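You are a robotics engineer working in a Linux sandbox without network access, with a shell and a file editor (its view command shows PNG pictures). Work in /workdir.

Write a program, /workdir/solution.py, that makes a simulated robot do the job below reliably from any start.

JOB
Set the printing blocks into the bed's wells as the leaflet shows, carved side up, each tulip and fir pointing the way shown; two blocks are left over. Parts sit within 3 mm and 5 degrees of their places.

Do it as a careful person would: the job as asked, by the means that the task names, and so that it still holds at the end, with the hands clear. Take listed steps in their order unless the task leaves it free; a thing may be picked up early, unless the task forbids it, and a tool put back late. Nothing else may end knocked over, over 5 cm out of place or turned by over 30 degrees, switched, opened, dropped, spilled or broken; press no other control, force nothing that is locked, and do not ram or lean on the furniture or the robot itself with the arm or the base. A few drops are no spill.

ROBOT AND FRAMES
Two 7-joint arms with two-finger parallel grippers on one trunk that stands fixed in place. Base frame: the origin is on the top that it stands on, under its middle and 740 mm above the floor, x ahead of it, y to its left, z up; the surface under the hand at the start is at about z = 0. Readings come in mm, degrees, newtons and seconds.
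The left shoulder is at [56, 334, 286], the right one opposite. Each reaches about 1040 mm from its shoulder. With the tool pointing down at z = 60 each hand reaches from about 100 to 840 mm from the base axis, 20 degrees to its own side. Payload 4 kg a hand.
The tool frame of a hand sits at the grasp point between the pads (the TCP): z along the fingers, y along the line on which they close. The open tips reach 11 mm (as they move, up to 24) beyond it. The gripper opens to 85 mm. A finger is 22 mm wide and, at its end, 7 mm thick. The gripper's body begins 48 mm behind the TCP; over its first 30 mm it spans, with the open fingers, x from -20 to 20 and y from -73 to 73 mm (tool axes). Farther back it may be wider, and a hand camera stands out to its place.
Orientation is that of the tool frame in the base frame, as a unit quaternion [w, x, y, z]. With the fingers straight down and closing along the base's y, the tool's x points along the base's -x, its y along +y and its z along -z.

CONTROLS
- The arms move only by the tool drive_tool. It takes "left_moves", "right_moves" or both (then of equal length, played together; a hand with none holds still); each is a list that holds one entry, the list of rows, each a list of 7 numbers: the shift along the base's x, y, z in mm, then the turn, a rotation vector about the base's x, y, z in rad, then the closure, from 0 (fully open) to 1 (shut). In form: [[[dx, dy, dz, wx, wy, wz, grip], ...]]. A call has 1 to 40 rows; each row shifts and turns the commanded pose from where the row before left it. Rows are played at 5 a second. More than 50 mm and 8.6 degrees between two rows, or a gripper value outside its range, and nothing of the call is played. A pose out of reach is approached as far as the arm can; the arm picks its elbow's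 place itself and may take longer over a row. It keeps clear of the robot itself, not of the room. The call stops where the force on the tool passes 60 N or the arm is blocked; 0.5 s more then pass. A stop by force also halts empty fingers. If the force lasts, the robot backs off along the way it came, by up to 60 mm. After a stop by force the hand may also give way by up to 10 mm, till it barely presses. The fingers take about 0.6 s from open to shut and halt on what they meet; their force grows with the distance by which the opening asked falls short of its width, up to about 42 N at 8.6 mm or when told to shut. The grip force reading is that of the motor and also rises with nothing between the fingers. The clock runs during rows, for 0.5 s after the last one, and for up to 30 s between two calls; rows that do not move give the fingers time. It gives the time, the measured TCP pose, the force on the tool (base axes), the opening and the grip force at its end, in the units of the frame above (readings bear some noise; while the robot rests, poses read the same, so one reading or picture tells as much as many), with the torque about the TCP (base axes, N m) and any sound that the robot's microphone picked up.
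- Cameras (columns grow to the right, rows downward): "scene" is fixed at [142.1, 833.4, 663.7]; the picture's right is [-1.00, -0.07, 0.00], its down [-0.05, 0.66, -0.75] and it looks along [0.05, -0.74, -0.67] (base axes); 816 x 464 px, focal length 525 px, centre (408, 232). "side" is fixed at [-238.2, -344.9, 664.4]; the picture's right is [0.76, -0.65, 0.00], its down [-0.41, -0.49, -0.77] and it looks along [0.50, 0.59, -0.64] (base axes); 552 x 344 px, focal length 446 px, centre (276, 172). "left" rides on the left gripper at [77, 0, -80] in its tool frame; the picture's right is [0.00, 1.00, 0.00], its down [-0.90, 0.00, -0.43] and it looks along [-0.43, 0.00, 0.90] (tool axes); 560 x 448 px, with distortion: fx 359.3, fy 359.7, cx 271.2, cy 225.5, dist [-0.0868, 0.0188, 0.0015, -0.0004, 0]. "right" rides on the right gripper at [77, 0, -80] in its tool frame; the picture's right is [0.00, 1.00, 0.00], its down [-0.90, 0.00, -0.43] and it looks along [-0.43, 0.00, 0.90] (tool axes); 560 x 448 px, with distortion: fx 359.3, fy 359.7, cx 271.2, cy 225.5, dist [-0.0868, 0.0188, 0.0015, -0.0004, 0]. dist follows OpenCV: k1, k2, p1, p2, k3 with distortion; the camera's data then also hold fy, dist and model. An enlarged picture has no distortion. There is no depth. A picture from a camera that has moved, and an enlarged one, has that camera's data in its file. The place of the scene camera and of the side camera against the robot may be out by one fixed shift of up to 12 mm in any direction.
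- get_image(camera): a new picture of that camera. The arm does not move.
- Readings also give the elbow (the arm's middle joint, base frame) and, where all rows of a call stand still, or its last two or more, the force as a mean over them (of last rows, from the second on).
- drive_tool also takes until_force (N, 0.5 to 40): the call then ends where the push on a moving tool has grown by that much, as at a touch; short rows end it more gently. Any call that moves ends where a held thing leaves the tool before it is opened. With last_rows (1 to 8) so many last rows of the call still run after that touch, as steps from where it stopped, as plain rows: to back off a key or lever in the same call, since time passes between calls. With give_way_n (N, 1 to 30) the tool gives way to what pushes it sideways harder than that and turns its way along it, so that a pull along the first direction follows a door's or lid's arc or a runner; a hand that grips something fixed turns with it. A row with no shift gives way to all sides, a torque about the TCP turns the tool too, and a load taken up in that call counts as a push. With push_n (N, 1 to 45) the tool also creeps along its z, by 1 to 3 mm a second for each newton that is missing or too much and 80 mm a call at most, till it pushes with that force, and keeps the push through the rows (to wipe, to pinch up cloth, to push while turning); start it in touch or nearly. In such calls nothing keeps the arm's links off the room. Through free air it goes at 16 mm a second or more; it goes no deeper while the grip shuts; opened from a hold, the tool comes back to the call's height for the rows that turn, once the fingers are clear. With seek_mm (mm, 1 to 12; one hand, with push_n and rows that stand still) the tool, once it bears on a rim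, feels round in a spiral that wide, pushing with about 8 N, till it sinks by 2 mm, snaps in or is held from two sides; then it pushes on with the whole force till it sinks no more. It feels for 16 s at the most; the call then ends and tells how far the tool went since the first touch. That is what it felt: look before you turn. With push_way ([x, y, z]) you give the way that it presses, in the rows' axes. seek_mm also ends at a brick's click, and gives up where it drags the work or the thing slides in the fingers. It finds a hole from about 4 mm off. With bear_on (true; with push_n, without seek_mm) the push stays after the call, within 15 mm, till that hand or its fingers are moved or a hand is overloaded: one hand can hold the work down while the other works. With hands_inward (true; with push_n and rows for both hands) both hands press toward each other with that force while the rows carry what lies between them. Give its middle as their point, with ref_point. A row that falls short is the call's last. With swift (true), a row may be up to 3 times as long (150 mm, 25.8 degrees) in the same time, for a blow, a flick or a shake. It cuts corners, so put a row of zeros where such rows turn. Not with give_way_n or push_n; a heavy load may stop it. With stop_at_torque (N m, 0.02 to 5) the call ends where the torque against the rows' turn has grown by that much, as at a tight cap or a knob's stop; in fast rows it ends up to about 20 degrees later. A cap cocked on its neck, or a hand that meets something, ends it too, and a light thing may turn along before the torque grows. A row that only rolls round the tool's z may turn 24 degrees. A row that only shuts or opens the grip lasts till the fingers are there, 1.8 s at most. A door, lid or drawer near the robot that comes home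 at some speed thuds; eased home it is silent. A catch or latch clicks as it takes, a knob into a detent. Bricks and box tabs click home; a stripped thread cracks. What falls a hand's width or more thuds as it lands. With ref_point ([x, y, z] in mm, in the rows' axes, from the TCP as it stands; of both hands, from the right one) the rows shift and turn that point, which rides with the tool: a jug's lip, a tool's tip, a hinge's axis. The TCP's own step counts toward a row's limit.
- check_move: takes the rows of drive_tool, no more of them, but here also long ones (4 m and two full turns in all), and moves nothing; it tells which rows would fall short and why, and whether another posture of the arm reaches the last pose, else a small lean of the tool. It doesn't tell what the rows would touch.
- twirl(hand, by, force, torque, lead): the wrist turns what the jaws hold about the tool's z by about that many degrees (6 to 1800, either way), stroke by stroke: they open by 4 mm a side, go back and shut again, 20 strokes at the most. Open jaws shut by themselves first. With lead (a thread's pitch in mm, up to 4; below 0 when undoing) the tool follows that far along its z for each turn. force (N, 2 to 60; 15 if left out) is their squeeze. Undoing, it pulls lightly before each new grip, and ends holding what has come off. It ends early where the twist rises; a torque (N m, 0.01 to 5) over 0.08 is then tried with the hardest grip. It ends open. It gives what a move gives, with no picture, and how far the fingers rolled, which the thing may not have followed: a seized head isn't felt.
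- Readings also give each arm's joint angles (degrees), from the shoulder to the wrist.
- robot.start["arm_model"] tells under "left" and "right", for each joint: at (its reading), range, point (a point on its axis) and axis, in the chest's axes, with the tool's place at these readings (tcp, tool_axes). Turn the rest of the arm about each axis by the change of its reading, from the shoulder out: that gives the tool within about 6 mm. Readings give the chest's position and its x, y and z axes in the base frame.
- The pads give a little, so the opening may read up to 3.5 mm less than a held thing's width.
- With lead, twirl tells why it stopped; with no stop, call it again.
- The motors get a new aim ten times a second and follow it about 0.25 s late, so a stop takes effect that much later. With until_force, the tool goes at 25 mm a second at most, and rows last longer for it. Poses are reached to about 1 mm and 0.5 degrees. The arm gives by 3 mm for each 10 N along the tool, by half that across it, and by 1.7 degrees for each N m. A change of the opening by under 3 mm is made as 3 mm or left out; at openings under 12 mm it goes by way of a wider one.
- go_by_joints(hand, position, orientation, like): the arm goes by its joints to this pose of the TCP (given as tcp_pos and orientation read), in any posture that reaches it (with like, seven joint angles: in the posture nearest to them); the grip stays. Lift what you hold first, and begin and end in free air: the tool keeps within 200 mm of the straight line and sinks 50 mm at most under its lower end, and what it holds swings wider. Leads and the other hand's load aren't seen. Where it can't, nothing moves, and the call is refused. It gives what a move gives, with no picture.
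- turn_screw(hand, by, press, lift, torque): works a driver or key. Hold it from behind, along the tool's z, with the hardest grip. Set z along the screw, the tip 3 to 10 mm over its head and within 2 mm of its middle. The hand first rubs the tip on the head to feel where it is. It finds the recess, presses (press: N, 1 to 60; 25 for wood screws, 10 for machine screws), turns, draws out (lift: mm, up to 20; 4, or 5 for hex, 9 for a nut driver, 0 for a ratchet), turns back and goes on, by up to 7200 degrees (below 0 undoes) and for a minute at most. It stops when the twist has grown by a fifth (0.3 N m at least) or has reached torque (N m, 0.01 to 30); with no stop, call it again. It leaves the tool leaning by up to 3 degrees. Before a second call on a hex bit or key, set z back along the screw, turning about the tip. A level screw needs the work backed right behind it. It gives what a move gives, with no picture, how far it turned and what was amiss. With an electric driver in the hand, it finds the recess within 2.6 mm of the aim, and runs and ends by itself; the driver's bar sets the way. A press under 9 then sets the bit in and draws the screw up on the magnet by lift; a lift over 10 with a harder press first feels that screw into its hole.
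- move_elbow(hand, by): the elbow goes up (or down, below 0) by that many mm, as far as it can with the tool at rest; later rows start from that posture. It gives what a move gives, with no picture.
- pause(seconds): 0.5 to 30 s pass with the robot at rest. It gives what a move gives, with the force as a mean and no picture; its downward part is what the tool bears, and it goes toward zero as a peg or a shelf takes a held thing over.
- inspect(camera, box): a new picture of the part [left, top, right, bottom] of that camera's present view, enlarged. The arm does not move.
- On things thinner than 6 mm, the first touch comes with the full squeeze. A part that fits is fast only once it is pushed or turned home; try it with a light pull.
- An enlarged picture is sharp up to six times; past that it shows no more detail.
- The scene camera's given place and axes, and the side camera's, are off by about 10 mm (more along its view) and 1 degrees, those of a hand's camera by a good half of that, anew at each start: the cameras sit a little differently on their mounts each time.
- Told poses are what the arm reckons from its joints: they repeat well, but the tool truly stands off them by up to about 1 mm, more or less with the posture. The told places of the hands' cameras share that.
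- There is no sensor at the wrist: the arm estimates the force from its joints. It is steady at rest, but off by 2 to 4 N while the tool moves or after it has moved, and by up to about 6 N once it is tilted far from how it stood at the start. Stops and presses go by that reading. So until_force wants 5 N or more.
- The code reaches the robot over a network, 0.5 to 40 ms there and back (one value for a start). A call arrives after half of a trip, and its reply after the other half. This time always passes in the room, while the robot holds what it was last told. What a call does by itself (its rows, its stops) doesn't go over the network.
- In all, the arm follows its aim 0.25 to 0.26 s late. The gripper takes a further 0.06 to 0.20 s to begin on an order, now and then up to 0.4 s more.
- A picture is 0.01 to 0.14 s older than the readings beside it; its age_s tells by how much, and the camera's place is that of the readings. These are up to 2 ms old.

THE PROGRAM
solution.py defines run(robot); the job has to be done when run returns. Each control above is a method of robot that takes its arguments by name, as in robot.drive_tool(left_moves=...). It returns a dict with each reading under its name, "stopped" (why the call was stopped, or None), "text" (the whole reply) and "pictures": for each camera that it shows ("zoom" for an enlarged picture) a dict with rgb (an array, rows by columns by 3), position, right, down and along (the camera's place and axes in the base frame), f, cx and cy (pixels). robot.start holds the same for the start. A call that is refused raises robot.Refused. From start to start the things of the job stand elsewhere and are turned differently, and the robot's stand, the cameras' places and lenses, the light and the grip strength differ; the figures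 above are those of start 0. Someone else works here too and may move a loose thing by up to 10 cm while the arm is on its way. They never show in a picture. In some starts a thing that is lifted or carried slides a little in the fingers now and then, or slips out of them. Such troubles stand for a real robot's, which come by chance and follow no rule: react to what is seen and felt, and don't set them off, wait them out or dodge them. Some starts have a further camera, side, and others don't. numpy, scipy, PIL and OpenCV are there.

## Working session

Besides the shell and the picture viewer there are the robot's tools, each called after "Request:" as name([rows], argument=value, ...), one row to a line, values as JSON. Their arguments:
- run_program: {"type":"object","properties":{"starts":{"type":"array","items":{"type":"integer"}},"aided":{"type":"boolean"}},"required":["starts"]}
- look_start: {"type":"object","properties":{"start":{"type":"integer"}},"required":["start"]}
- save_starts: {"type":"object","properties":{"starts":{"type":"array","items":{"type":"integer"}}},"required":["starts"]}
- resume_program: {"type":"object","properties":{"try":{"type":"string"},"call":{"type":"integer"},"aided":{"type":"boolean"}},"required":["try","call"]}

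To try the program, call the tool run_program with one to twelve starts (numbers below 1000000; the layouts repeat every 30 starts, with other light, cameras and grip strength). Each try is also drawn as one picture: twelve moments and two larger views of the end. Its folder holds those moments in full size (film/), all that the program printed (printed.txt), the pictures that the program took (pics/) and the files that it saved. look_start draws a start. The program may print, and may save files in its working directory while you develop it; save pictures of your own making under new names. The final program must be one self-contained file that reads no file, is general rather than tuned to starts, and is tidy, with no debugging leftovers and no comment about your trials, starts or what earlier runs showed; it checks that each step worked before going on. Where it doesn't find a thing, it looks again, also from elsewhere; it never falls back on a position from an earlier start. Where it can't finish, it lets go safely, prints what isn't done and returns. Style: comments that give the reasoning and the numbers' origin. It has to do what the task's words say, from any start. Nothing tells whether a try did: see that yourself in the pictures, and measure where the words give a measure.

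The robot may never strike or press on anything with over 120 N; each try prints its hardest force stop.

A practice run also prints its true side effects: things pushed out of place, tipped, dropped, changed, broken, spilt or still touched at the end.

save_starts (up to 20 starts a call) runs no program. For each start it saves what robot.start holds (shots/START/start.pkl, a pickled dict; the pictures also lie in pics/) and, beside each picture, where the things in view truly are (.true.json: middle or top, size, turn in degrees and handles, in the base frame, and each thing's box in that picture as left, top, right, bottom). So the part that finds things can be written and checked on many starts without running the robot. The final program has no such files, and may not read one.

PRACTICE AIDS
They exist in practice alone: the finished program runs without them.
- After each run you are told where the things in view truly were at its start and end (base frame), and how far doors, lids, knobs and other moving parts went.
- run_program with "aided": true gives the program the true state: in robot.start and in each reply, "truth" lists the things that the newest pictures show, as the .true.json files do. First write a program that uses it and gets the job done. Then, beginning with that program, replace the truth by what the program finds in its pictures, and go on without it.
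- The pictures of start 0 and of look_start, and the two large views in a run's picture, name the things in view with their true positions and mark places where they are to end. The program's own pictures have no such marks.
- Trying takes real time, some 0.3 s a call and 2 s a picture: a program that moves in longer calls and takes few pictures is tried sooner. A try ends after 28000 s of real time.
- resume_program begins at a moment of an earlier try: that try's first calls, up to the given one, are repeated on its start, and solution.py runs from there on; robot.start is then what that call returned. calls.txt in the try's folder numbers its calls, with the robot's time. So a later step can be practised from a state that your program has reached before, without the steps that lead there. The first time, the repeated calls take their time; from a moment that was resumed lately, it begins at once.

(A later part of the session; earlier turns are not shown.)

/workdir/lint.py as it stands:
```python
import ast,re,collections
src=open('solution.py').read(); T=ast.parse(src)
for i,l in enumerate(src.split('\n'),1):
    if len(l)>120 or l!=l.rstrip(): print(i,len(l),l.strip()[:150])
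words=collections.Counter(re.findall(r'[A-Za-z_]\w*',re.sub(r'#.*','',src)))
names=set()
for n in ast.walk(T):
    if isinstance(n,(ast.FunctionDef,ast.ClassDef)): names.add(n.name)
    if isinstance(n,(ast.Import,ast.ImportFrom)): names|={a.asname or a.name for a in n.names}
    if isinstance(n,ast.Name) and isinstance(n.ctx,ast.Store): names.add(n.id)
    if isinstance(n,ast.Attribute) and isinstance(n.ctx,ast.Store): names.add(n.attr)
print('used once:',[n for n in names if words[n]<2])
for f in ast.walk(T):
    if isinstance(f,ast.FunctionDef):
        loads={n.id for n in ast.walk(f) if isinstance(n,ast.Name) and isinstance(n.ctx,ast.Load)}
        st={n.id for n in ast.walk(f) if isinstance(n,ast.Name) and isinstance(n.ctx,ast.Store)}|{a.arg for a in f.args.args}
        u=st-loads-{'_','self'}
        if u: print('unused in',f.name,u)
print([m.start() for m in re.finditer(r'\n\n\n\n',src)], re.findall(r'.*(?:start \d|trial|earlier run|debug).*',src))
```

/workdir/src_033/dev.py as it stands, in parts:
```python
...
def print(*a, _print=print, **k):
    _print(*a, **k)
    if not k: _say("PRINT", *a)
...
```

Request:
run_program(starts=[2008,2047,2089,2125,2142,2180,2212,2244,2260,2280,2324,2346])

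```text
start 2008: the program ran to its end; ended at 391 s after 292 calls; force stops 0; side effects: none; picture: runs/033_start2008/film.png
truly, at the start (base frame, mm): tulip block middle [226.0, -609.0, 13.0], turned 135.0 degrees; rosette block middle [482.0, -294.0, 13.0], turned 83.0 degrees; tulip block middle [204.0, -37.0, 13.0], turned 108.0 degrees; fir block middle [274.0, -518.0, 13.0], turned -30.0 degrees; fir block middle [509.0, -371.0, 13.0], turned 144.0 degrees; rosette block middle [426.0, -331.0, 13.0], turned 55.0 degrees; rosette block middle [13.0, -254.0, 13.0], turned 99.0 degrees; tulip block middle [377.0, -509.0, 13.0], turned -37.0 degrees; tulip block middle [-68.0, -171.0, 13.0], turned 80.0 degrees; fir block middle [346.0, -437.0, 13.0], turned 23.0 degrees; rosette block middle [157.0, 58.0, 13.0], turned 150.0 degrees; fir block middle [27.0, -130.0, 13.0], turned 56.0 degrees; leaflet middle [470.0, -32.0, 133.0], turned -38.0 degrees; lozenge block middle [118.0, -122.0, 13.0], turned 140.0 degrees
truly, at the end (base frame, mm): tulip block middle [281.0, -254.0, 25.0], turned -135.0 degrees; rosette block middle [321.0, -214.0, 25.0], turned 45.0 degrees; tulip block middle [241.0, -135.0, 25.0], turned -45.0 degrees; fir block middle [261.0, -353.0, 25.0], turned -45.0 degrees; fir block middle [221.0, -234.0, 25.0], turned -135.0 degrees; rosette block middle [182.0, -274.0, 25.0], turned 45.0 degrees; rosette block middle [301.0, -314.0, 25.0], turned 135.0 degrees; tulip block middle [241.0, -294.0, 25.0], turned 45.0 degrees; tulip block middle [162.0, -214.0, 25.0], turned 135.0 degrees; fir block middle [340.0, -274.0, 25.0], turned 135.0 degrees; rosette block middle [201.0, -175.0, 25.0], turned 135.0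 degrees; fir block middle [261.0, -195.0, 25.0], turned 45.0 degrees; lozenge block middle [118.0, -122.0, 13.0], turned 140.0 degrees; lozenge block middle [67.0, -71.0, 13.0], turned 136.0 degrees; leaflet middle [470.0, -32.0, 133.0], turned -38.0 degrees
Looking for the tulip block, as the fingers missed it.
Trying another way, as the block does not sit squarely in the fingers.
All twelve blocks sit in their wells.

start 2047: the program ran to its end; ended at 343 s after 263 calls; force stops 0; side effects: none; picture: runs/033_start2047/film.png
truly, at the start (base frame, mm): tulip block middle [624.0, -525.0, 13.0], turned -178.0 degrees; rosette block middle [552.0, -209.0, 13.0], turned 62.0 degrees; tulip block middle [242.0, -8.0, 13.0], turned 109.0 degrees; fir block middle [383.0, -437.0, 13.0], turned -60.0 degrees; fir block middle [530.0, -280.0, 13.0], turned 132.0 degrees; rosette block middle [448.0, -299.0, 13.0], turned 56.0 degrees; rosette block middle [97.0, -197.0, 13.0], turned 103.0 degrees; tulip block middle [410.0, -368.0, 13.0], turned 23.0 degrees; tulip block middle [-36.0, -127.0, 13.0], turned -84.0 degrees; fir block middle [294.0, -372.0, 13.0], turned 29.0 degrees; rosette block middle [294.0, 52.0, 13.0], turned -155.0 degrees; fir block middle [61.0, -128.0, 13.0], turned 149.0 degrees; leaflet middle [496.0, 93.0, 133.0], turned -42.0 degrees; lozenge block middle [189.0, -52.0, 13.0], turned 140.0 degrees
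truly, at the end (base frame, mm): tulip block middle [311.0, -223.0, 25.0], turned 45.0 degrees; rosette block middle [391.0, -143.0, 25.0], turned 45.0 degrees; tulip block middle [233.0, -144.0, 25.0], turned 134.0 degrees; fir block middle [411.0, -203.0, 25.0], turned 135.0 degrees; fir block middle [292.0, -163.0, 25.0], turned -135.0 degrees; rosette block middle [252.0, -202.0, 25.0], turned 45.0 degrees; rosette block middle [371.0, -243.0, 25.0], turned 135.0 degrees; tulip block middle [312.0, -64.0, 25.0], turned -45.0 degrees; tulip block middle [351.0, -183.0, 25.0], turned -135.0 degrees; fir block middle [332.0, -124.0, 25.0], turned 45.0 degrees; rosette block middle [273.0, -104.0, 25.0], turned -135.0 degrees; fir block middle [331.0, -283.0, 25.0], turned -45.0 degrees; lozenge block middle [189.0, -52.0, 13.0], turned 140.0 degrees; lozenge block middle [138.0, -1.0, 13.0], turned 136.0 degrees; leaflet middle [496.0, 93.0, 133.0], turned -42.0 degrees
Looking for the tulip block, as the fingers missed it.
All twelve blocks sit in their wells.

start 2089: the program ran to its end; ended at 328 s after 240 calls; force stops 0; side effects: none; picture: runs/033_start2089/film.png
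truly, at the start (base frame, mm): tulip block middle [558.0, -621.0, 13.0], turned 119.0 degrees; rosette block middle [631.0, -279.0, 13.0], turned 34.0 degrees; tulip block middle [380.0, -18.0, 13.0], turned 37.0 degrees; fir block middle [556.0, -519.0, 13.0], turned 157.0 degrees; fir block middle [702.0, -373.0, 13.0], turned 123.0 degrees; rosette block middle [509.0, -388.0, 13.0], turned 30.0 degrees; rosette block middle [201.0, -381.0, 13.0], turned 65.0 degrees; tulip block middle [473.0, -480.0, 13.0], turned -81.0 degrees; tulip block middle [91.0, -49.0, 13.0], turned -129.0 degrees; fir block middle [324.0, -421.0, 13.0], turned 9.0 degrees; rosette block middle [190.0, 7.0, 13.0], turned -14.0 degrees; fir block middle [72.0, -223.0, 13.0], turned 104.0 degrees; lozenge block middle [259.0, -122.0, 13.0], turned 140.0 degrees; lozenge block middle [209.0, -71.0, 13.0], turned 136.0 degrees; leaflet middle [634.0, -66.0, 133.0], turned -46.0 degrees
truly, at the end (base frame, mm): tulip block middle [423.0, -254.0, 25.0], turned -135.0 degrees; rosette block middle [462.0, -215.0, 25.0], turned 45.0 degrees; tulip block middle [303.0, -214.0, 25.0], turned 135.0 degrees; fir block middle [363.0, -234.0, 25.0], turned -135.0 degrees; fir block middle [481.0, -273.0, 25.0], turned 135.0 degrees; rosette block middle [324.0, -274.0, 25.0], turned 45.0 degrees; rosette block middle [442.0, -313.0, 25.0], turned 135.0 degrees; tulip block middle [383.0, -135.0, 25.0], turned -45.0 degrees; tulip block middle [383.0, -293.0, 25.0], turned 44.0 degrees; fir block middle [403.0, -195.0, 25.0], turned 45.0 degrees; rosette block middle [343.0, -174.0, 25.0], turned -45.0 degrees; fir block middle [402.0, -352.0, 25.0], turned -45.0 degrees; lozenge block middle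 [259.0, -122.0, 13.0], turned 140.0 degrees; lozenge block middle [209.0, -71.0, 13.0], turned 136.0 degrees; leaflet middle [634.0, -66.0, 133.0], turned -46.0 degrees
All twelve blocks sit in their wells.

start 2125: the program ran to its end; ended at 401 s after 293 calls; force stops 0; side effects: none; picture: runs/033_start2125/film.png
truly, at the start (base frame, mm): tulip block middle [317.0, -387.0, 13.0], turned -67.0 degrees; rosette block middle [376.0, -125.0, 13.0], turned -7.0 degrees; tulip block middle [426.0, 273.0, 13.0], turned -162.0 degrees; fir block middle [115.0, -196.0, 13.0], turned -76.0 degrees; fir block middle [441.0, -155.0, 13.0], turned 117.0 degrees; rosette block middle [313.0, -164.0, 13.0], turned 1.0 degrees; rosette block middle [126.0, 167.0, 13.0], turned 102.0 degrees; tulip block middle [200.0, -169.0, 13.0], turned 30.0 degrees; tulip block middle [298.0, 413.0, 13.0], turned -45.0 degrees; fir block middle [149.0, -68.0, 13.0], turned -20.0 degrees; rosette block middle [496.0, 280.0, 13.0], turned -82.0 degrees; fir block middle [154.0, 235.0, 13.0], turned 82.0 degrees; leaflet middle [619.0, 5.0, 133.0], turned -96.0 degrees; sample ledger middle [660.0, -508.0, 30.0], turned -94.0 degrees; sample ledger middle [660.0, -515.0, 10.0], turned -94.0 degrees; lozenge block middle [297.0, 230.0, 13.0], turned 95.0 degrees
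truly, at the end (base frame, mm): tulip block middle [263.0, 22.0, 25.0], turned 0.0 degrees; rosette block middle [235.0, 78.0, 25.0], turned 0.0 degrees; tulip block middle [375.0, 134.0, 25.0], turned -90.0 degrees; fir block middle [347.0, -34.0, 25.0], turned 90.0 degrees; fir block middle [291.0, 78.0, 25.0], turned -180.0 degrees; rosette block middle [375.0, 22.0, 25.0], turned 0.0 degrees; rosette block middle [291.0, -34.0, 25.0], turned 90.0 degrees; tulip block middle [263.0, 134.0, 25.0], turned 90.0 degrees; tulip block middle [319.0, 22.0, 25.0], turned -180.0 degrees; fir block middle [347.0, 78.0, 25.0], turned 0.0 degrees; rosette block middle [319.0, 134.0, 25.0], turned -90.0 degrees; fir block middle [235.0, -34.0, 25.0], turned -90.0 degrees; leaflet middle [619.0, 5.0, 133.0], turned -96.0 degrees; lozenge block middle [297.0, 230.0, 13.0], turned 95.0 degrees; lozenge block middle [297.0, 302.0, 13.0], turned 91.0 degrees
Looking for the tulip block, as it slipped out of the fingers.
Trying another way, as the block does not sit squarely in the fingers.
All twelve blocks sit in their wells.

start 2142: the program ran to its end; ended at 282 s after 220 calls; force stops 0; side effects: none; picture: runs/033_start2142/film.png
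truly, at the start (base frame, mm): tulip block middle [109.0, -41.0, 13.0], turned -178.0 degrees; rosette block middle [327.0, 62.0, 13.0], turned -33.0 degrees; tulip block middle [578.0, 299.0, 13.0], turned -4.0 degrees; fir block middle [186.0, 245.0, 13.0], turned -106.0 degrees; fir block middle [268.0, 10.0, 13.0], turned 29.0 degrees; rosette block middle [242.0, 112.0, 13.0], turned -54.0 degrees; rosette block middle [334.0, 411.0, 13.0], turned 180.0 degrees; tulip block middle [171.0, 17.0, 13.0], turned 160.0 degrees; tulip block middle [470.0, 547.0, 13.0], turned 119.0 degrees; fir block middle [190.0, 158.0, 13.0], turned -37.0 degrees; rosette block middle [621.0, 380.0, 13.0], turned -161.0 degrees; fir block middle [328.0, 505.0, 13.0], turned -59.0 degrees; leaflet middle [574.0, 26.0, 133.0], turned -130.0 degrees; lozenge block middle [565.0, 428.0, 13.0], turned 46.0 degrees; lozenge block middle [514.0, 377.0, 13.0], turned 50.0 degrees
truly, at the end (base frame, mm): tulip block middle [343.0, 254.0, 25.0], turned -45.0 degrees; rosette block middle [423.0, 175.0, 25.0], turned -45.0 degrees; tulip block middle [422.0, 333.0, 25.0], turned 45.0 degrees; fir block middle [283.0, 235.0, 25.0], turned -135.0 degrees; fir block middle [403.0, 274.0, 25.0], turned 135.0 degrees; rosette block middle [323.0, 195.0, 25.0], turned -45.0 degrees; rosette block middle [363.0, 313.0, 25.0], turned 135.0 degrees; tulip block middle [501.0, 254.0, 25.0], turned -135.0 degrees; tulip block middle [382.0, 214.0, 25.0], turned 135.0 degrees; fir block middle [362.0, 155.0, 25.0], turned 45.0 degrees; rosette block middle [462.0, 293.0, 25.0], turned -135.0 degrees; fir block middle [442.0, 234.0, 25.0], turned -45.0 degrees; lozenge block middle [514.0,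 377.0, 13.0], turned 50.0 degrees; leaflet middle [574.0, 26.0, 133.0], turned -130.0 degrees; lozenge block middle [565.0, 428.0, 13.0], turned 46.0 degrees
All twelve blocks sit in their wells.

start 2180: the program ran to its end; ended at 369 s after 273 calls; force stops 0; side effects: none; picture: runs/033_start2180/film.png
truly, at the start (base frame, mm): tulip block middle [466.0, -497.0, 13.0], turned -99.0 degrees; rosette block middle [504.0, -245.0, 13.0], turned 39.0 degrees; tulip block middle [293.0, 63.0, 13.0], turned 163.0 degrees; fir block middle [372.0, -424.0, 13.0], turned -49.0 degrees; fir block middle [560.0, -309.0, 13.0], turned 140.0 degrees; rosette block middle [468.0, -295.0, 13.0], turned 48.0 degrees; rosette block middle [122.0, -251.0, 13.0], turned 81.0 degrees; tulip block middle [488.0, -380.0, 13.0], turned 161.0 degrees; tulip block middle [-99.0, -54.0, 13.0], turned -178.0 degrees; fir block middle [255.0, -379.0, 13.0], turned 22.0 degrees; rosette block middle [176.0, 132.0, 13.0], turned 66.0 degrees; fir block middle [12.0, -174.0, 13.0], turned -109.0 degrees; leaflet middle [585.0, -43.0, 133.0], turned -35.0 degrees
truly, at the end (base frame, mm): tulip block middle [351.0, -183.0, 25.0], turned -135.0 degrees; rosette block middle [272.0, -104.0, 25.0], turned 45.0 degrees; tulip block middle [233.0, -143.0, 25.0], turned 135.0 degrees; fir block middle [411.0, -203.0, 25.0], turned 135.0 degrees; fir block middle [292.0, -163.0, 25.0], turned -135.0 degrees; rosette block middle [253.0, -203.0, 25.0], turned 45.0 degrees; rosette block middle [391.0, -144.0, 25.0], turned 45.0 degrees; tulip block middle [312.0, -64.0, 25.0], turned -45.0 degrees; tulip block middle [312.0, -222.0, 25.0], turned 45.0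 degrees; fir block middle [332.0, -124.0, 25.0], turned 45.0 degrees; rosette block middle [371.0, -242.0, 25.0], turned 45.0 degrees; fir block middle [331.0, -282.0, 25.0], turned -45.0 degrees; lozenge block middle [189.0, -52.0, 13.0], turned 140.0 degrees; lozenge block middle [138.0, -1.0, 13.0], turned 136.0 degrees; leaflet middle [585.0, -43.0, 133.0], turned -35.0 degrees
Trying another way, as the left arm found no way.
All twelve blocks sit in their wells.

start 2212: the program ran to its end; ended at 343 s after 237 calls; force stops 0; side effects: none; picture: runs/033_start2212/film.png
truly, at the start (base frame, mm): tulip block middle [258.0, -247.0, 13.0], turned -16.0 degrees; rosette block middle [375.0, -35.0, 13.0], turned 15.0 degrees; tulip block middle [371.0, 329.0, 13.0], turned -113.0 degrees; fir block middle [174.0, -126.0, 13.0], turned -107.0 degrees; fir block middle [363.0, -137.0, 13.0], turned 86.0 degrees; rosette block middle [303.0, -37.0, 13.0], turned 15.0 degrees; rosette block middle [139.0, 212.0, 13.0], turned 65.0 degrees; tulip block middle [235.0, -146.0, 13.0], turned -8.0 degrees; tulip block middle [205.0, 574.0, 13.0], turned 140.0 degrees; fir block middle [146.0, 34.0, 13.0], turned 10.0 degrees; rosette block middle [527.0, 286.0, 13.0], turned 75.0 degrees; fir block middle [170.0, 437.0, 13.0], turned -110.0 degrees; leaflet middle [553.0, 14.0, 133.0], turned -94.0 degrees; lozenge block middle [297.0, 330.0, 13.0], turned 95.0 degrees; lozenge block middle [297.0, 402.0, 13.0], turned 91.0 degrees; sample ledger middle [660.0, -408.0, 30.0], turned -94.0 degrees
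truly, at the end (base frame, mm): tulip block middle [263.0, 122.0, 25.0], turned 0.0 degrees; rosette block middle [319.0, 234.0, 25.0], turned 0.0 degrees; tulip block middle [319.0, 122.0, 25.0], turned 180.0 degrees; fir block middle [291.0, 178.0, 25.0], turned -180.0 degrees; fir block middle [347.0, 66.0, 25.0], turned 90.0 degrees; rosette block middle [235.0, 178.0, 25.0], turned 0.0 degrees; rosette block middle [375.0, 122.0, 25.0], turned 90.0 degrees; tulip block middle [375.0, 234.0, 25.0], turned -90.0 degrees; tulip block middle [263.0, 234.0, 25.0], turned 90.0 degrees; fir block middle [347.0, 178.0, 25.0], turned 0.0 degrees; rosette block middle [291.0, 66.0, 25.0], turned 90.0 degrees; fir block middle [235.0, 66.0, 25.0], turned -90.0 degrees; leaflet middle [553.0, 14.0, 133.0], turned -94.0 degrees; lozenge block middle [297.0, 330.0, 13.0], turned 95.0 degrees; sample ledger middle [660.0, -408.0, 30.0], turned -94.0 degrees; sample ledger middle [660.0, -415.0, 10.0], turned -94.0 degrees
All twelve blocks sit in their wells.

start 2244: the program ran to its end; ended at 303 s after 228 calls; force stops 0; side effects: none; picture: runs/033_start2244/film.png
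truly, at the start (base frame, mm): tulip block middle [493.0, -494.0, 13.0], turned -85.0 degrees; rosette block middle [501.0, -265.0, 13.0], turned 51.0 degrees; tulip block middle [316.0, 49.0, 13.0], turned 148.0 degrees; fir block middle [365.0, -429.0, 13.0], turned -84.0 degrees; fir block middle [559.0, -314.0, 13.0], turned 143.0 degrees; rosette block middle [445.0, -325.0, 13.0], turned 40.0 degrees; rosette block middle [156.0, -301.0, 13.0], turned -33.0 degrees; tulip block middle [503.0, -371.0, 13.0], turned 145.0 degrees; tulip block middle [-27.0, -169.0, 13.0], turned 104.0 degrees; fir block middle [388.0, -359.0, 13.0], turned 42.0 degrees; rosette block middle [187.0, 55.0, 13.0], turned -140.0 degrees; fir block middle [43.0, -96.0, 13.0], turned -14.0 degrees; leaflet middle [590.0, -68.0, 133.0], turned -47.0 degrees; lozenge block middle [189.0, -52.0, 13.0], turned 140.0 degrees; lozenge block middle [138.0, -1.0, 13.0], turned 136.0 degrees
truly, at the end (base frame, mm): tulip block middle [312.0, -223.0, 25.0], turned 45.0 degrees; rosette block middle [391.0, -143.0, 25.0], turned 45.0 degrees; tulip block middle [233.0, -143.0, 25.0], turned 135.0 degrees; fir block middle [292.0, -163.0, 25.0], turned -135.0 degrees; fir block middle [411.0, -203.0, 25.0], turned 135.0 degrees; rosette block middle [253.0, -203.0, 25.0], turned 45.0 degrees; rosette block middle [371.0, -243.0, 25.0], turned -45.0 degrees; tulip block middle [312.0, -65.0, 25.0], turned -45.0 degrees; tulip block middle [352.0, -183.0, 25.0], turned -135.0 degrees; fir block middle [331.0, -124.0, 25.0], turned 45.0 degrees; rosette block middle [272.0, -104.0, 25.0], turned -135.0 degrees; fir block middle [332.0, -282.0, 25.0], turned -45.0 degrees; leaflet middle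 [590.0, -68.0, 133.0], turned -47.0 degrees; lozenge block middle [189.0, -52.0, 13.0], turned 140.0 degrees; lozenge block middle [138.0, -1.0, 13.0], turned 136.0 degrees
All twelve blocks sit in their wells.

start 2260: the program ran to its end; ended at 338 s after 239 calls; force stops 0; side effects: none; picture: runs/033_start2260/film.png
truly, at the start (base frame, mm): tulip block middle [300.0, -512.0, 13.0], turned 4.0 degrees; rosette block middle [506.0, -261.0, 13.0], turned 53.0 degrees; tulip block middle [262.0, -5.0, 13.0], turned 130.0 degrees; fir block middle [330.0, -380.0, 13.0], turned -23.0 degrees; fir block middle [601.0, -306.0, 13.0], turned 123.0 degrees; rosette block middle [452.0, -311.0, 13.0], turned 59.0 degrees; rosette block middle [170.0, -237.0, 13.0], turned 113.0 degrees; tulip block middle [414.0, -409.0, 13.0], turned 137.0 degrees; tulip block middle [-46.0, -85.0, 13.0], turned 168.0 degrees; fir block middle [213.0, -359.0, 13.0], turned 12.0 degrees; rosette block middle [121.0, 91.0, 13.0], turned -41.0 degrees; fir block middle [74.0, -77.0, 13.0], turned 111.0 degrees; leaflet middle [510.0, 28.0, 133.0], turned -64.0 degrees; lozenge block middle [189.0, -52.0, 13.0], turned 140.0 degrees; lozenge block middle [138.0, -1.0, 13.0], turned 136.0 degrees
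truly, at the end (base frame, mm): tulip block middle [312.0, -64.0, 25.0], turned -45.0 degrees; rosette block middle [371.0, -243.0, 25.0], turned 45.0 degrees; tulip block middle [233.0, -143.0, 25.0], turned 135.0 degrees; fir block middle [332.0, -124.0, 25.0], turned 45.0 degrees; fir block middle [332.0, -282.0, 25.0], turned -45.0 degrees; rosette block middle [391.0, -144.0, 25.0], turned 45.0 degrees; rosette block middle [253.0, -203.0, 25.0], turned 135.0 degrees; tulip block middle [352.0, -183.0, 25.0], turned -135.0 degrees; tulip block middle [312.0, -223.0, 25.0], turned 45.0 degrees; fir block middle [410.0, -203.0, 25.0], turned 135.0 degrees; rosette block middle [272.0, -104.0, 25.0], turned -45.0 degrees; fir block middle [292.0, -164.0, 25.0], turned -135.0 degrees; lozenge block middle [138.0, -1.0, 13.0], turned 136.0 degrees; leaflet middle [510.0, 28.0, 133.0], turned -64.0 degrees; lozenge block middle [189.0, -52.0, 13.0], turned 140.0 degrees; linen cop middle [233.0, 474.0, 75.0], turned 85.0 degrees
All twelve blocks sit in their wells.

start 2280: the program ran to its end; ended at 347 s after 253 calls; force stops 0; side effects: none; picture: runs/033_start2280/film.png
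truly, at the start (base frame, mm): tulip block middle [224.0, -76.0, 13.0], turned 42.0 degrees; rosette block middle [360.0, -36.0, 13.0], turned 12.0 degrees; tulip block middle [394.0, 324.0, 13.0], turned 80.0 degrees; fir block middle [151.0, -103.0, 13.0], turned -85.0 degrees; fir block middle [368.0, -147.0, 13.0], turned 96.0 degrees; rosette block middle [292.0, -28.0, 13.0], turned -15.0 degrees; rosette block middle [183.0, 353.0, 13.0], turned 53.0 degrees; tulip block middle [262.0, -154.0, 13.0], turned -175.0 degrees; tulip block middle [73.0, 422.0, 13.0], turned 4.0 degrees; fir block middle [151.0, -14.0, 13.0], turned 5.0 degrees; rosette block middle [413.0, 396.0, 13.0], turned 124.0 degrees; fir block middle [282.0, 479.0, 13.0], turned -31.0 degrees; leaflet middle [561.0, 45.0, 133.0], turned -100.0 degrees; lozenge block middle [297.0, 402.0, 13.0], turned 91.0 degrees; lozenge block middle [297.0, 330.0, 13.0], turned 95.0 degrees; sample ledger middle [660.0, -408.0, 30.0], turned -94.0 degrees
truly, at the end (base frame, mm): tulip block middle [263.0, 234.0, 25.0], turned 90.0 degrees; rosette block middle [235.0, 178.0, 25.0], turned 0.0 degrees; tulip block middle [319.0, 122.0, 25.0], turned -180.0 degrees; fir block middle [347.0, 66.0, 25.0], turned 90.0 degrees; fir block middle [291.0, 178.0, 25.0], turned 180.0 degrees; rosette block middle [319.0, 234.0, 25.0], turned 0.0 degrees; rosette block middle [375.0, 122.0, 25.0], turned 90.0 degrees; tulip block middle [375.0, 234.0, 25.0], turned -90.0 degrees; tulip block middle [263.0, 122.0, 25.0], turned 0.0 degrees; fir block middle [347.0, 178.0, 25.0], turned 0.0 degrees; rosette block middle [291.0, 66.0, 25.0], turned 90.0 degrees; fir block middle [235.0, 66.0, 25.0], turned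 -90.0 degrees; lozenge block middle [297.0, 330.0, 13.0], turned 95.0 degrees; sample ledger middle [660.0, -408.0, 30.0], turned -94.0 degrees; sample ledger middle [660.0, -415.0, 10.0], turned -94.0 degrees; lozenge block middle [297.0, 402.0, 13.0], turned 91.0 degrees
Looking for the rosette block, as it was not seen in its place.
All twelve blocks sit in their wells.

start 2324: the program ran to its end; ended at 381 s after 272 calls; force stops 0; side effects: none; picture: runs/033_start2324/film.png
truly, at the start (base frame, mm): tulip block middle [52.0, -125.0, 13.0], turned 2.0 degrees; rosette block middle [370.0, -145.0, 13.0], turned 4.0 degrees; tulip block middle [455.0, 206.0, 13.0], turned -152.0 degrees; fir block middle [146.0, -115.0, 13.0], turned -111.0 degrees; fir block middle [359.0, -235.0, 13.0], turned 92.0 degrees; rosette block middle [304.0, -117.0, 13.0], turned -6.0 degrees; rosette block middle [139.0, 269.0, 13.0], turned 178.0 degrees; tulip block middle [229.0, -155.0, 13.0], turned 80.0 degrees; tulip block middle [125.0, 416.0, 13.0], turned 93.0 degrees; fir block middle [138.0, -32.0, 13.0], turned -28.0 degrees; rosette block middle [396.0, 378.0, 13.0], turned 22.0 degrees; fir block middle [205.0, 272.0, 13.0], turned 76.0 degrees; leaflet middle [553.0, -60.0, 133.0], turned -83.0 degrees; lozenge block middle [297.0, 230.0, 13.0], turned 95.0 degrees; lozenge block middle [297.0, 302.0, 13.0], turned 91.0 degrees
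truly, at the end (base frame, mm): tulip block middle [319.0, 22.0, 25.0], turned 180.0 degrees; rosette block middle [319.0, 134.0, 25.0], turned 0.0 degrees; tulip block middle [375.0, 134.0, 25.0], turned -90.0 degrees; fir block middle [347.0, -34.0, 25.0], turned 90.0 degrees; fir block middle [291.0, 78.0, 25.0], turned 180.0 degrees; rosette block middle [235.0, 78.0, 25.0], turned 0.0 degrees; rosette block middle [291.0, -34.0, 25.0], turned -180.0 degrees; tulip block middle [263.0, 134.0, 25.0], turned 90.0 degrees; tulip block middle [263.0, 22.0, 25.0], turned 0.0 degrees; fir block middle [347.0, 78.0, 25.0], turned 0.0 degrees; rosette block middle [375.0, 22.0, 25.0], turned 0.0 degrees; fir block middle [235.0, -34.0, 25.0], turned -90.0 degrees; lozenge block middle [297.0, 230.0, 13.0], turned 95.0 degrees; lozenge block middle [297.0, 302.0, 13.0], turned 91.0 degrees; leaflet middle [553.0, -60.0, 133.0], turned -83.0 degrees
Looking for the tulip block, as it slipped out of the fingers.
Looking for the fir block, as it slipped out of the fingers.
All twelve blocks sit in their wells.

start 2346: the program ran to its end; ended at 408 s after 302 calls; force stops 0; side effects: none; picture: runs/033_start2346/film.png
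truly, at the start (base frame, mm): tulip block middle [199.0, -157.0, 13.0], turned -174.0 degrees; rosette block middle [409.0, -32.0, 13.0], turned -2.0 degrees; tulip block middle [372.0, 377.0, 13.0], turned -41.0 degrees; fir block middle [143.0, -58.0, 13.0], turned -99.0 degrees; fir block middle [375.0, -143.0, 13.0], turned -89.0 degrees; rosette block middle [309.0, -30.0, 13.0], turned -64.0 degrees; rosette block middle [120.0, 253.0, 13.0], turned 104.0 degrees; tulip block middle [301.0, -141.0, 13.0], turned 77.0 degrees; tulip block middle [13.0, 432.0, 13.0], turned -28.0 degrees; fir block middle [150.0, 61.0, 13.0], turned 8.0 degrees; rosette block middle [278.0, 474.0, 13.0], turned -36.0 degrees; fir block middle [224.0, 368.0, 13.0], turned -63.0 degrees; leaflet middle [601.0, 250.0, 133.0], turned -95.0 degrees; lozenge block middle [297.0, 402.0, 13.0], turned 91.0 degrees; lozenge block middle [297.0, 330.0, 13.0], turned 95.0 degrees; linen cop middle [700.0, 670.0, 75.0], turned 40.0 degrees
truly, at the end (base frame, mm): tulip block middle [375.0, 234.0, 25.0], turned -90.0 degrees; rosette block middle [235.0, 178.0, 25.0], turned 0.0 degrees; tulip block middle [319.0, 122.0, 25.0], turned 179.0 degrees; fir block middle [291.0, 178.0, 25.0], turned 180.0 degrees; fir block middle [347.0, 66.0, 25.0], turned 90.0 degrees; rosette block middle [319.0, 234.0, 25.0], turned -90.0 degrees; rosette block middle [291.0, 66.0, 25.0], turned 90.0 degrees; tulip block middle [263.0, 234.0, 25.0], turned 90.0 degrees; tulip block middle [263.0, 122.0, 25.0], turned 0.0 degrees; fir block middle [347.0, 178.0, 25.0], turned 0.0 degrees; rosette block middle [375.0, 122.0, 25.0], turned -90.0 degrees; fir block middle [235.0, 66.0, 25.0], turned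 -90.0 degrees; lozenge block middle [297.0, 330.0, 13.0], turned 95.0 degrees; lozenge block middle [297.0, 402.0, 13.0], turned 91.0 degrees; leaflet middle [602.0, 250.0, 133.0], turned -95.0 degrees
Trying another way, as the block does not sit squarely in the fingers.
Looking for the fir block, as it slipped out of the fingers.
Looking for the fir block, as it is not seen carved side up.
All twelve blocks sit in their wells.
```

```bash
cd /workdir; cmp solution.py runs/033_start2346/solution.py && cmp solution.py solution_033.py && echo "final file is the one that was run"; python lint.py; grep -c -i "harness\|pickle\|truth\|inject" solution.py; cat runs/033_*/printed.txt | sed 's/the [a-z]* block, as/block, as/' | sort | uniq -c
```

```text
final file is the one that was run
used once: []
[] []
0
     12 All twelve blocks sit in their wells.
      1 Looking for block, as it is not seen carved side up.
      4 Looking for block, as it slipped out of the fingers.
      1 Looking for block, as it was not seen in its place.
      2 Looking for block, as the fingers missed it.
      3 Trying another way, as the block does not sit squarely in the fingers.
      1 Trying another way, as the left arm found no way.
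```

View /workdir/runs/033_start2346/film.png

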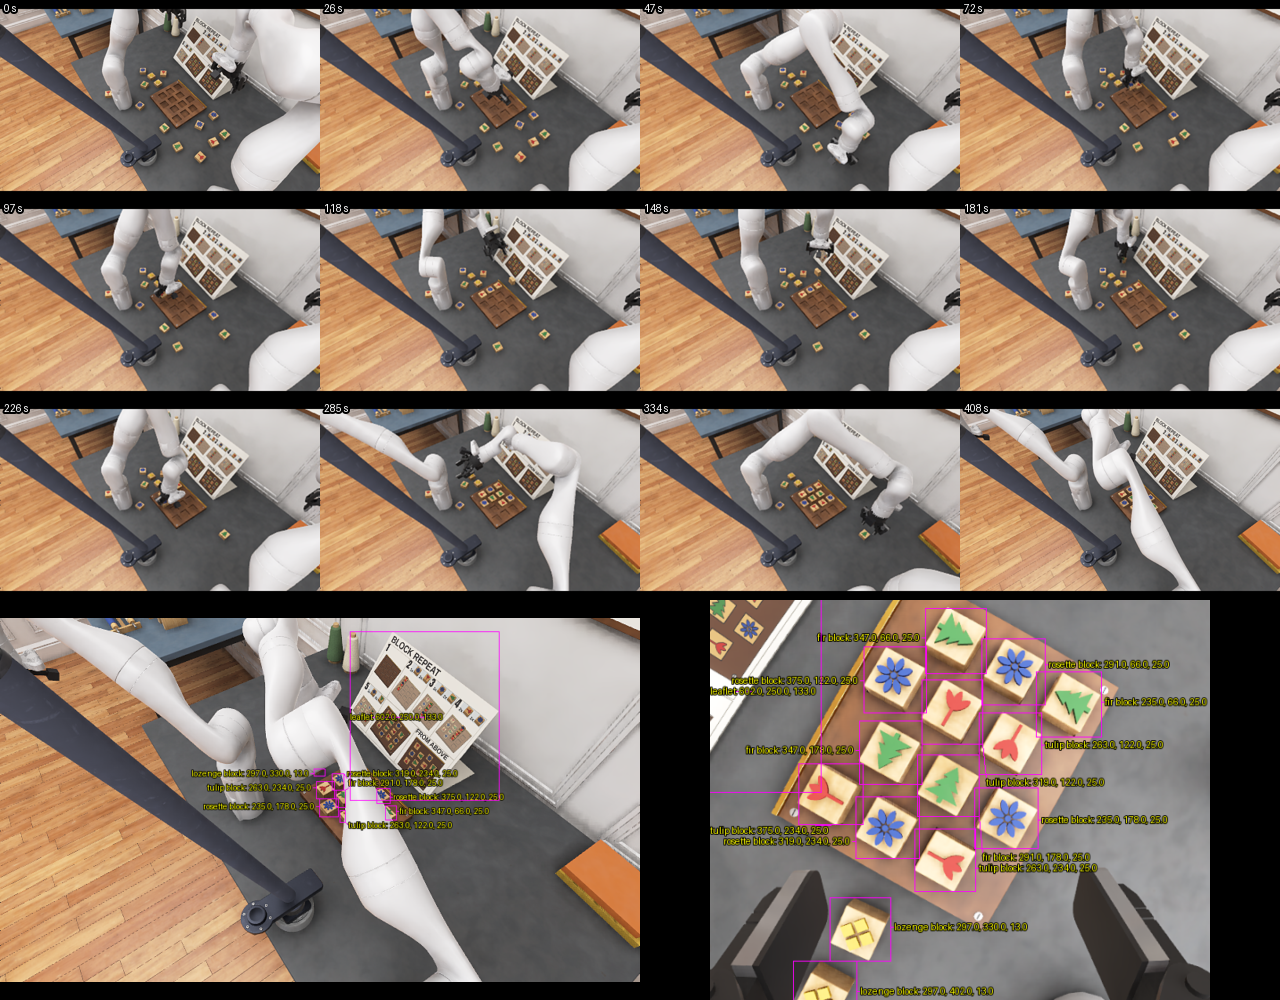

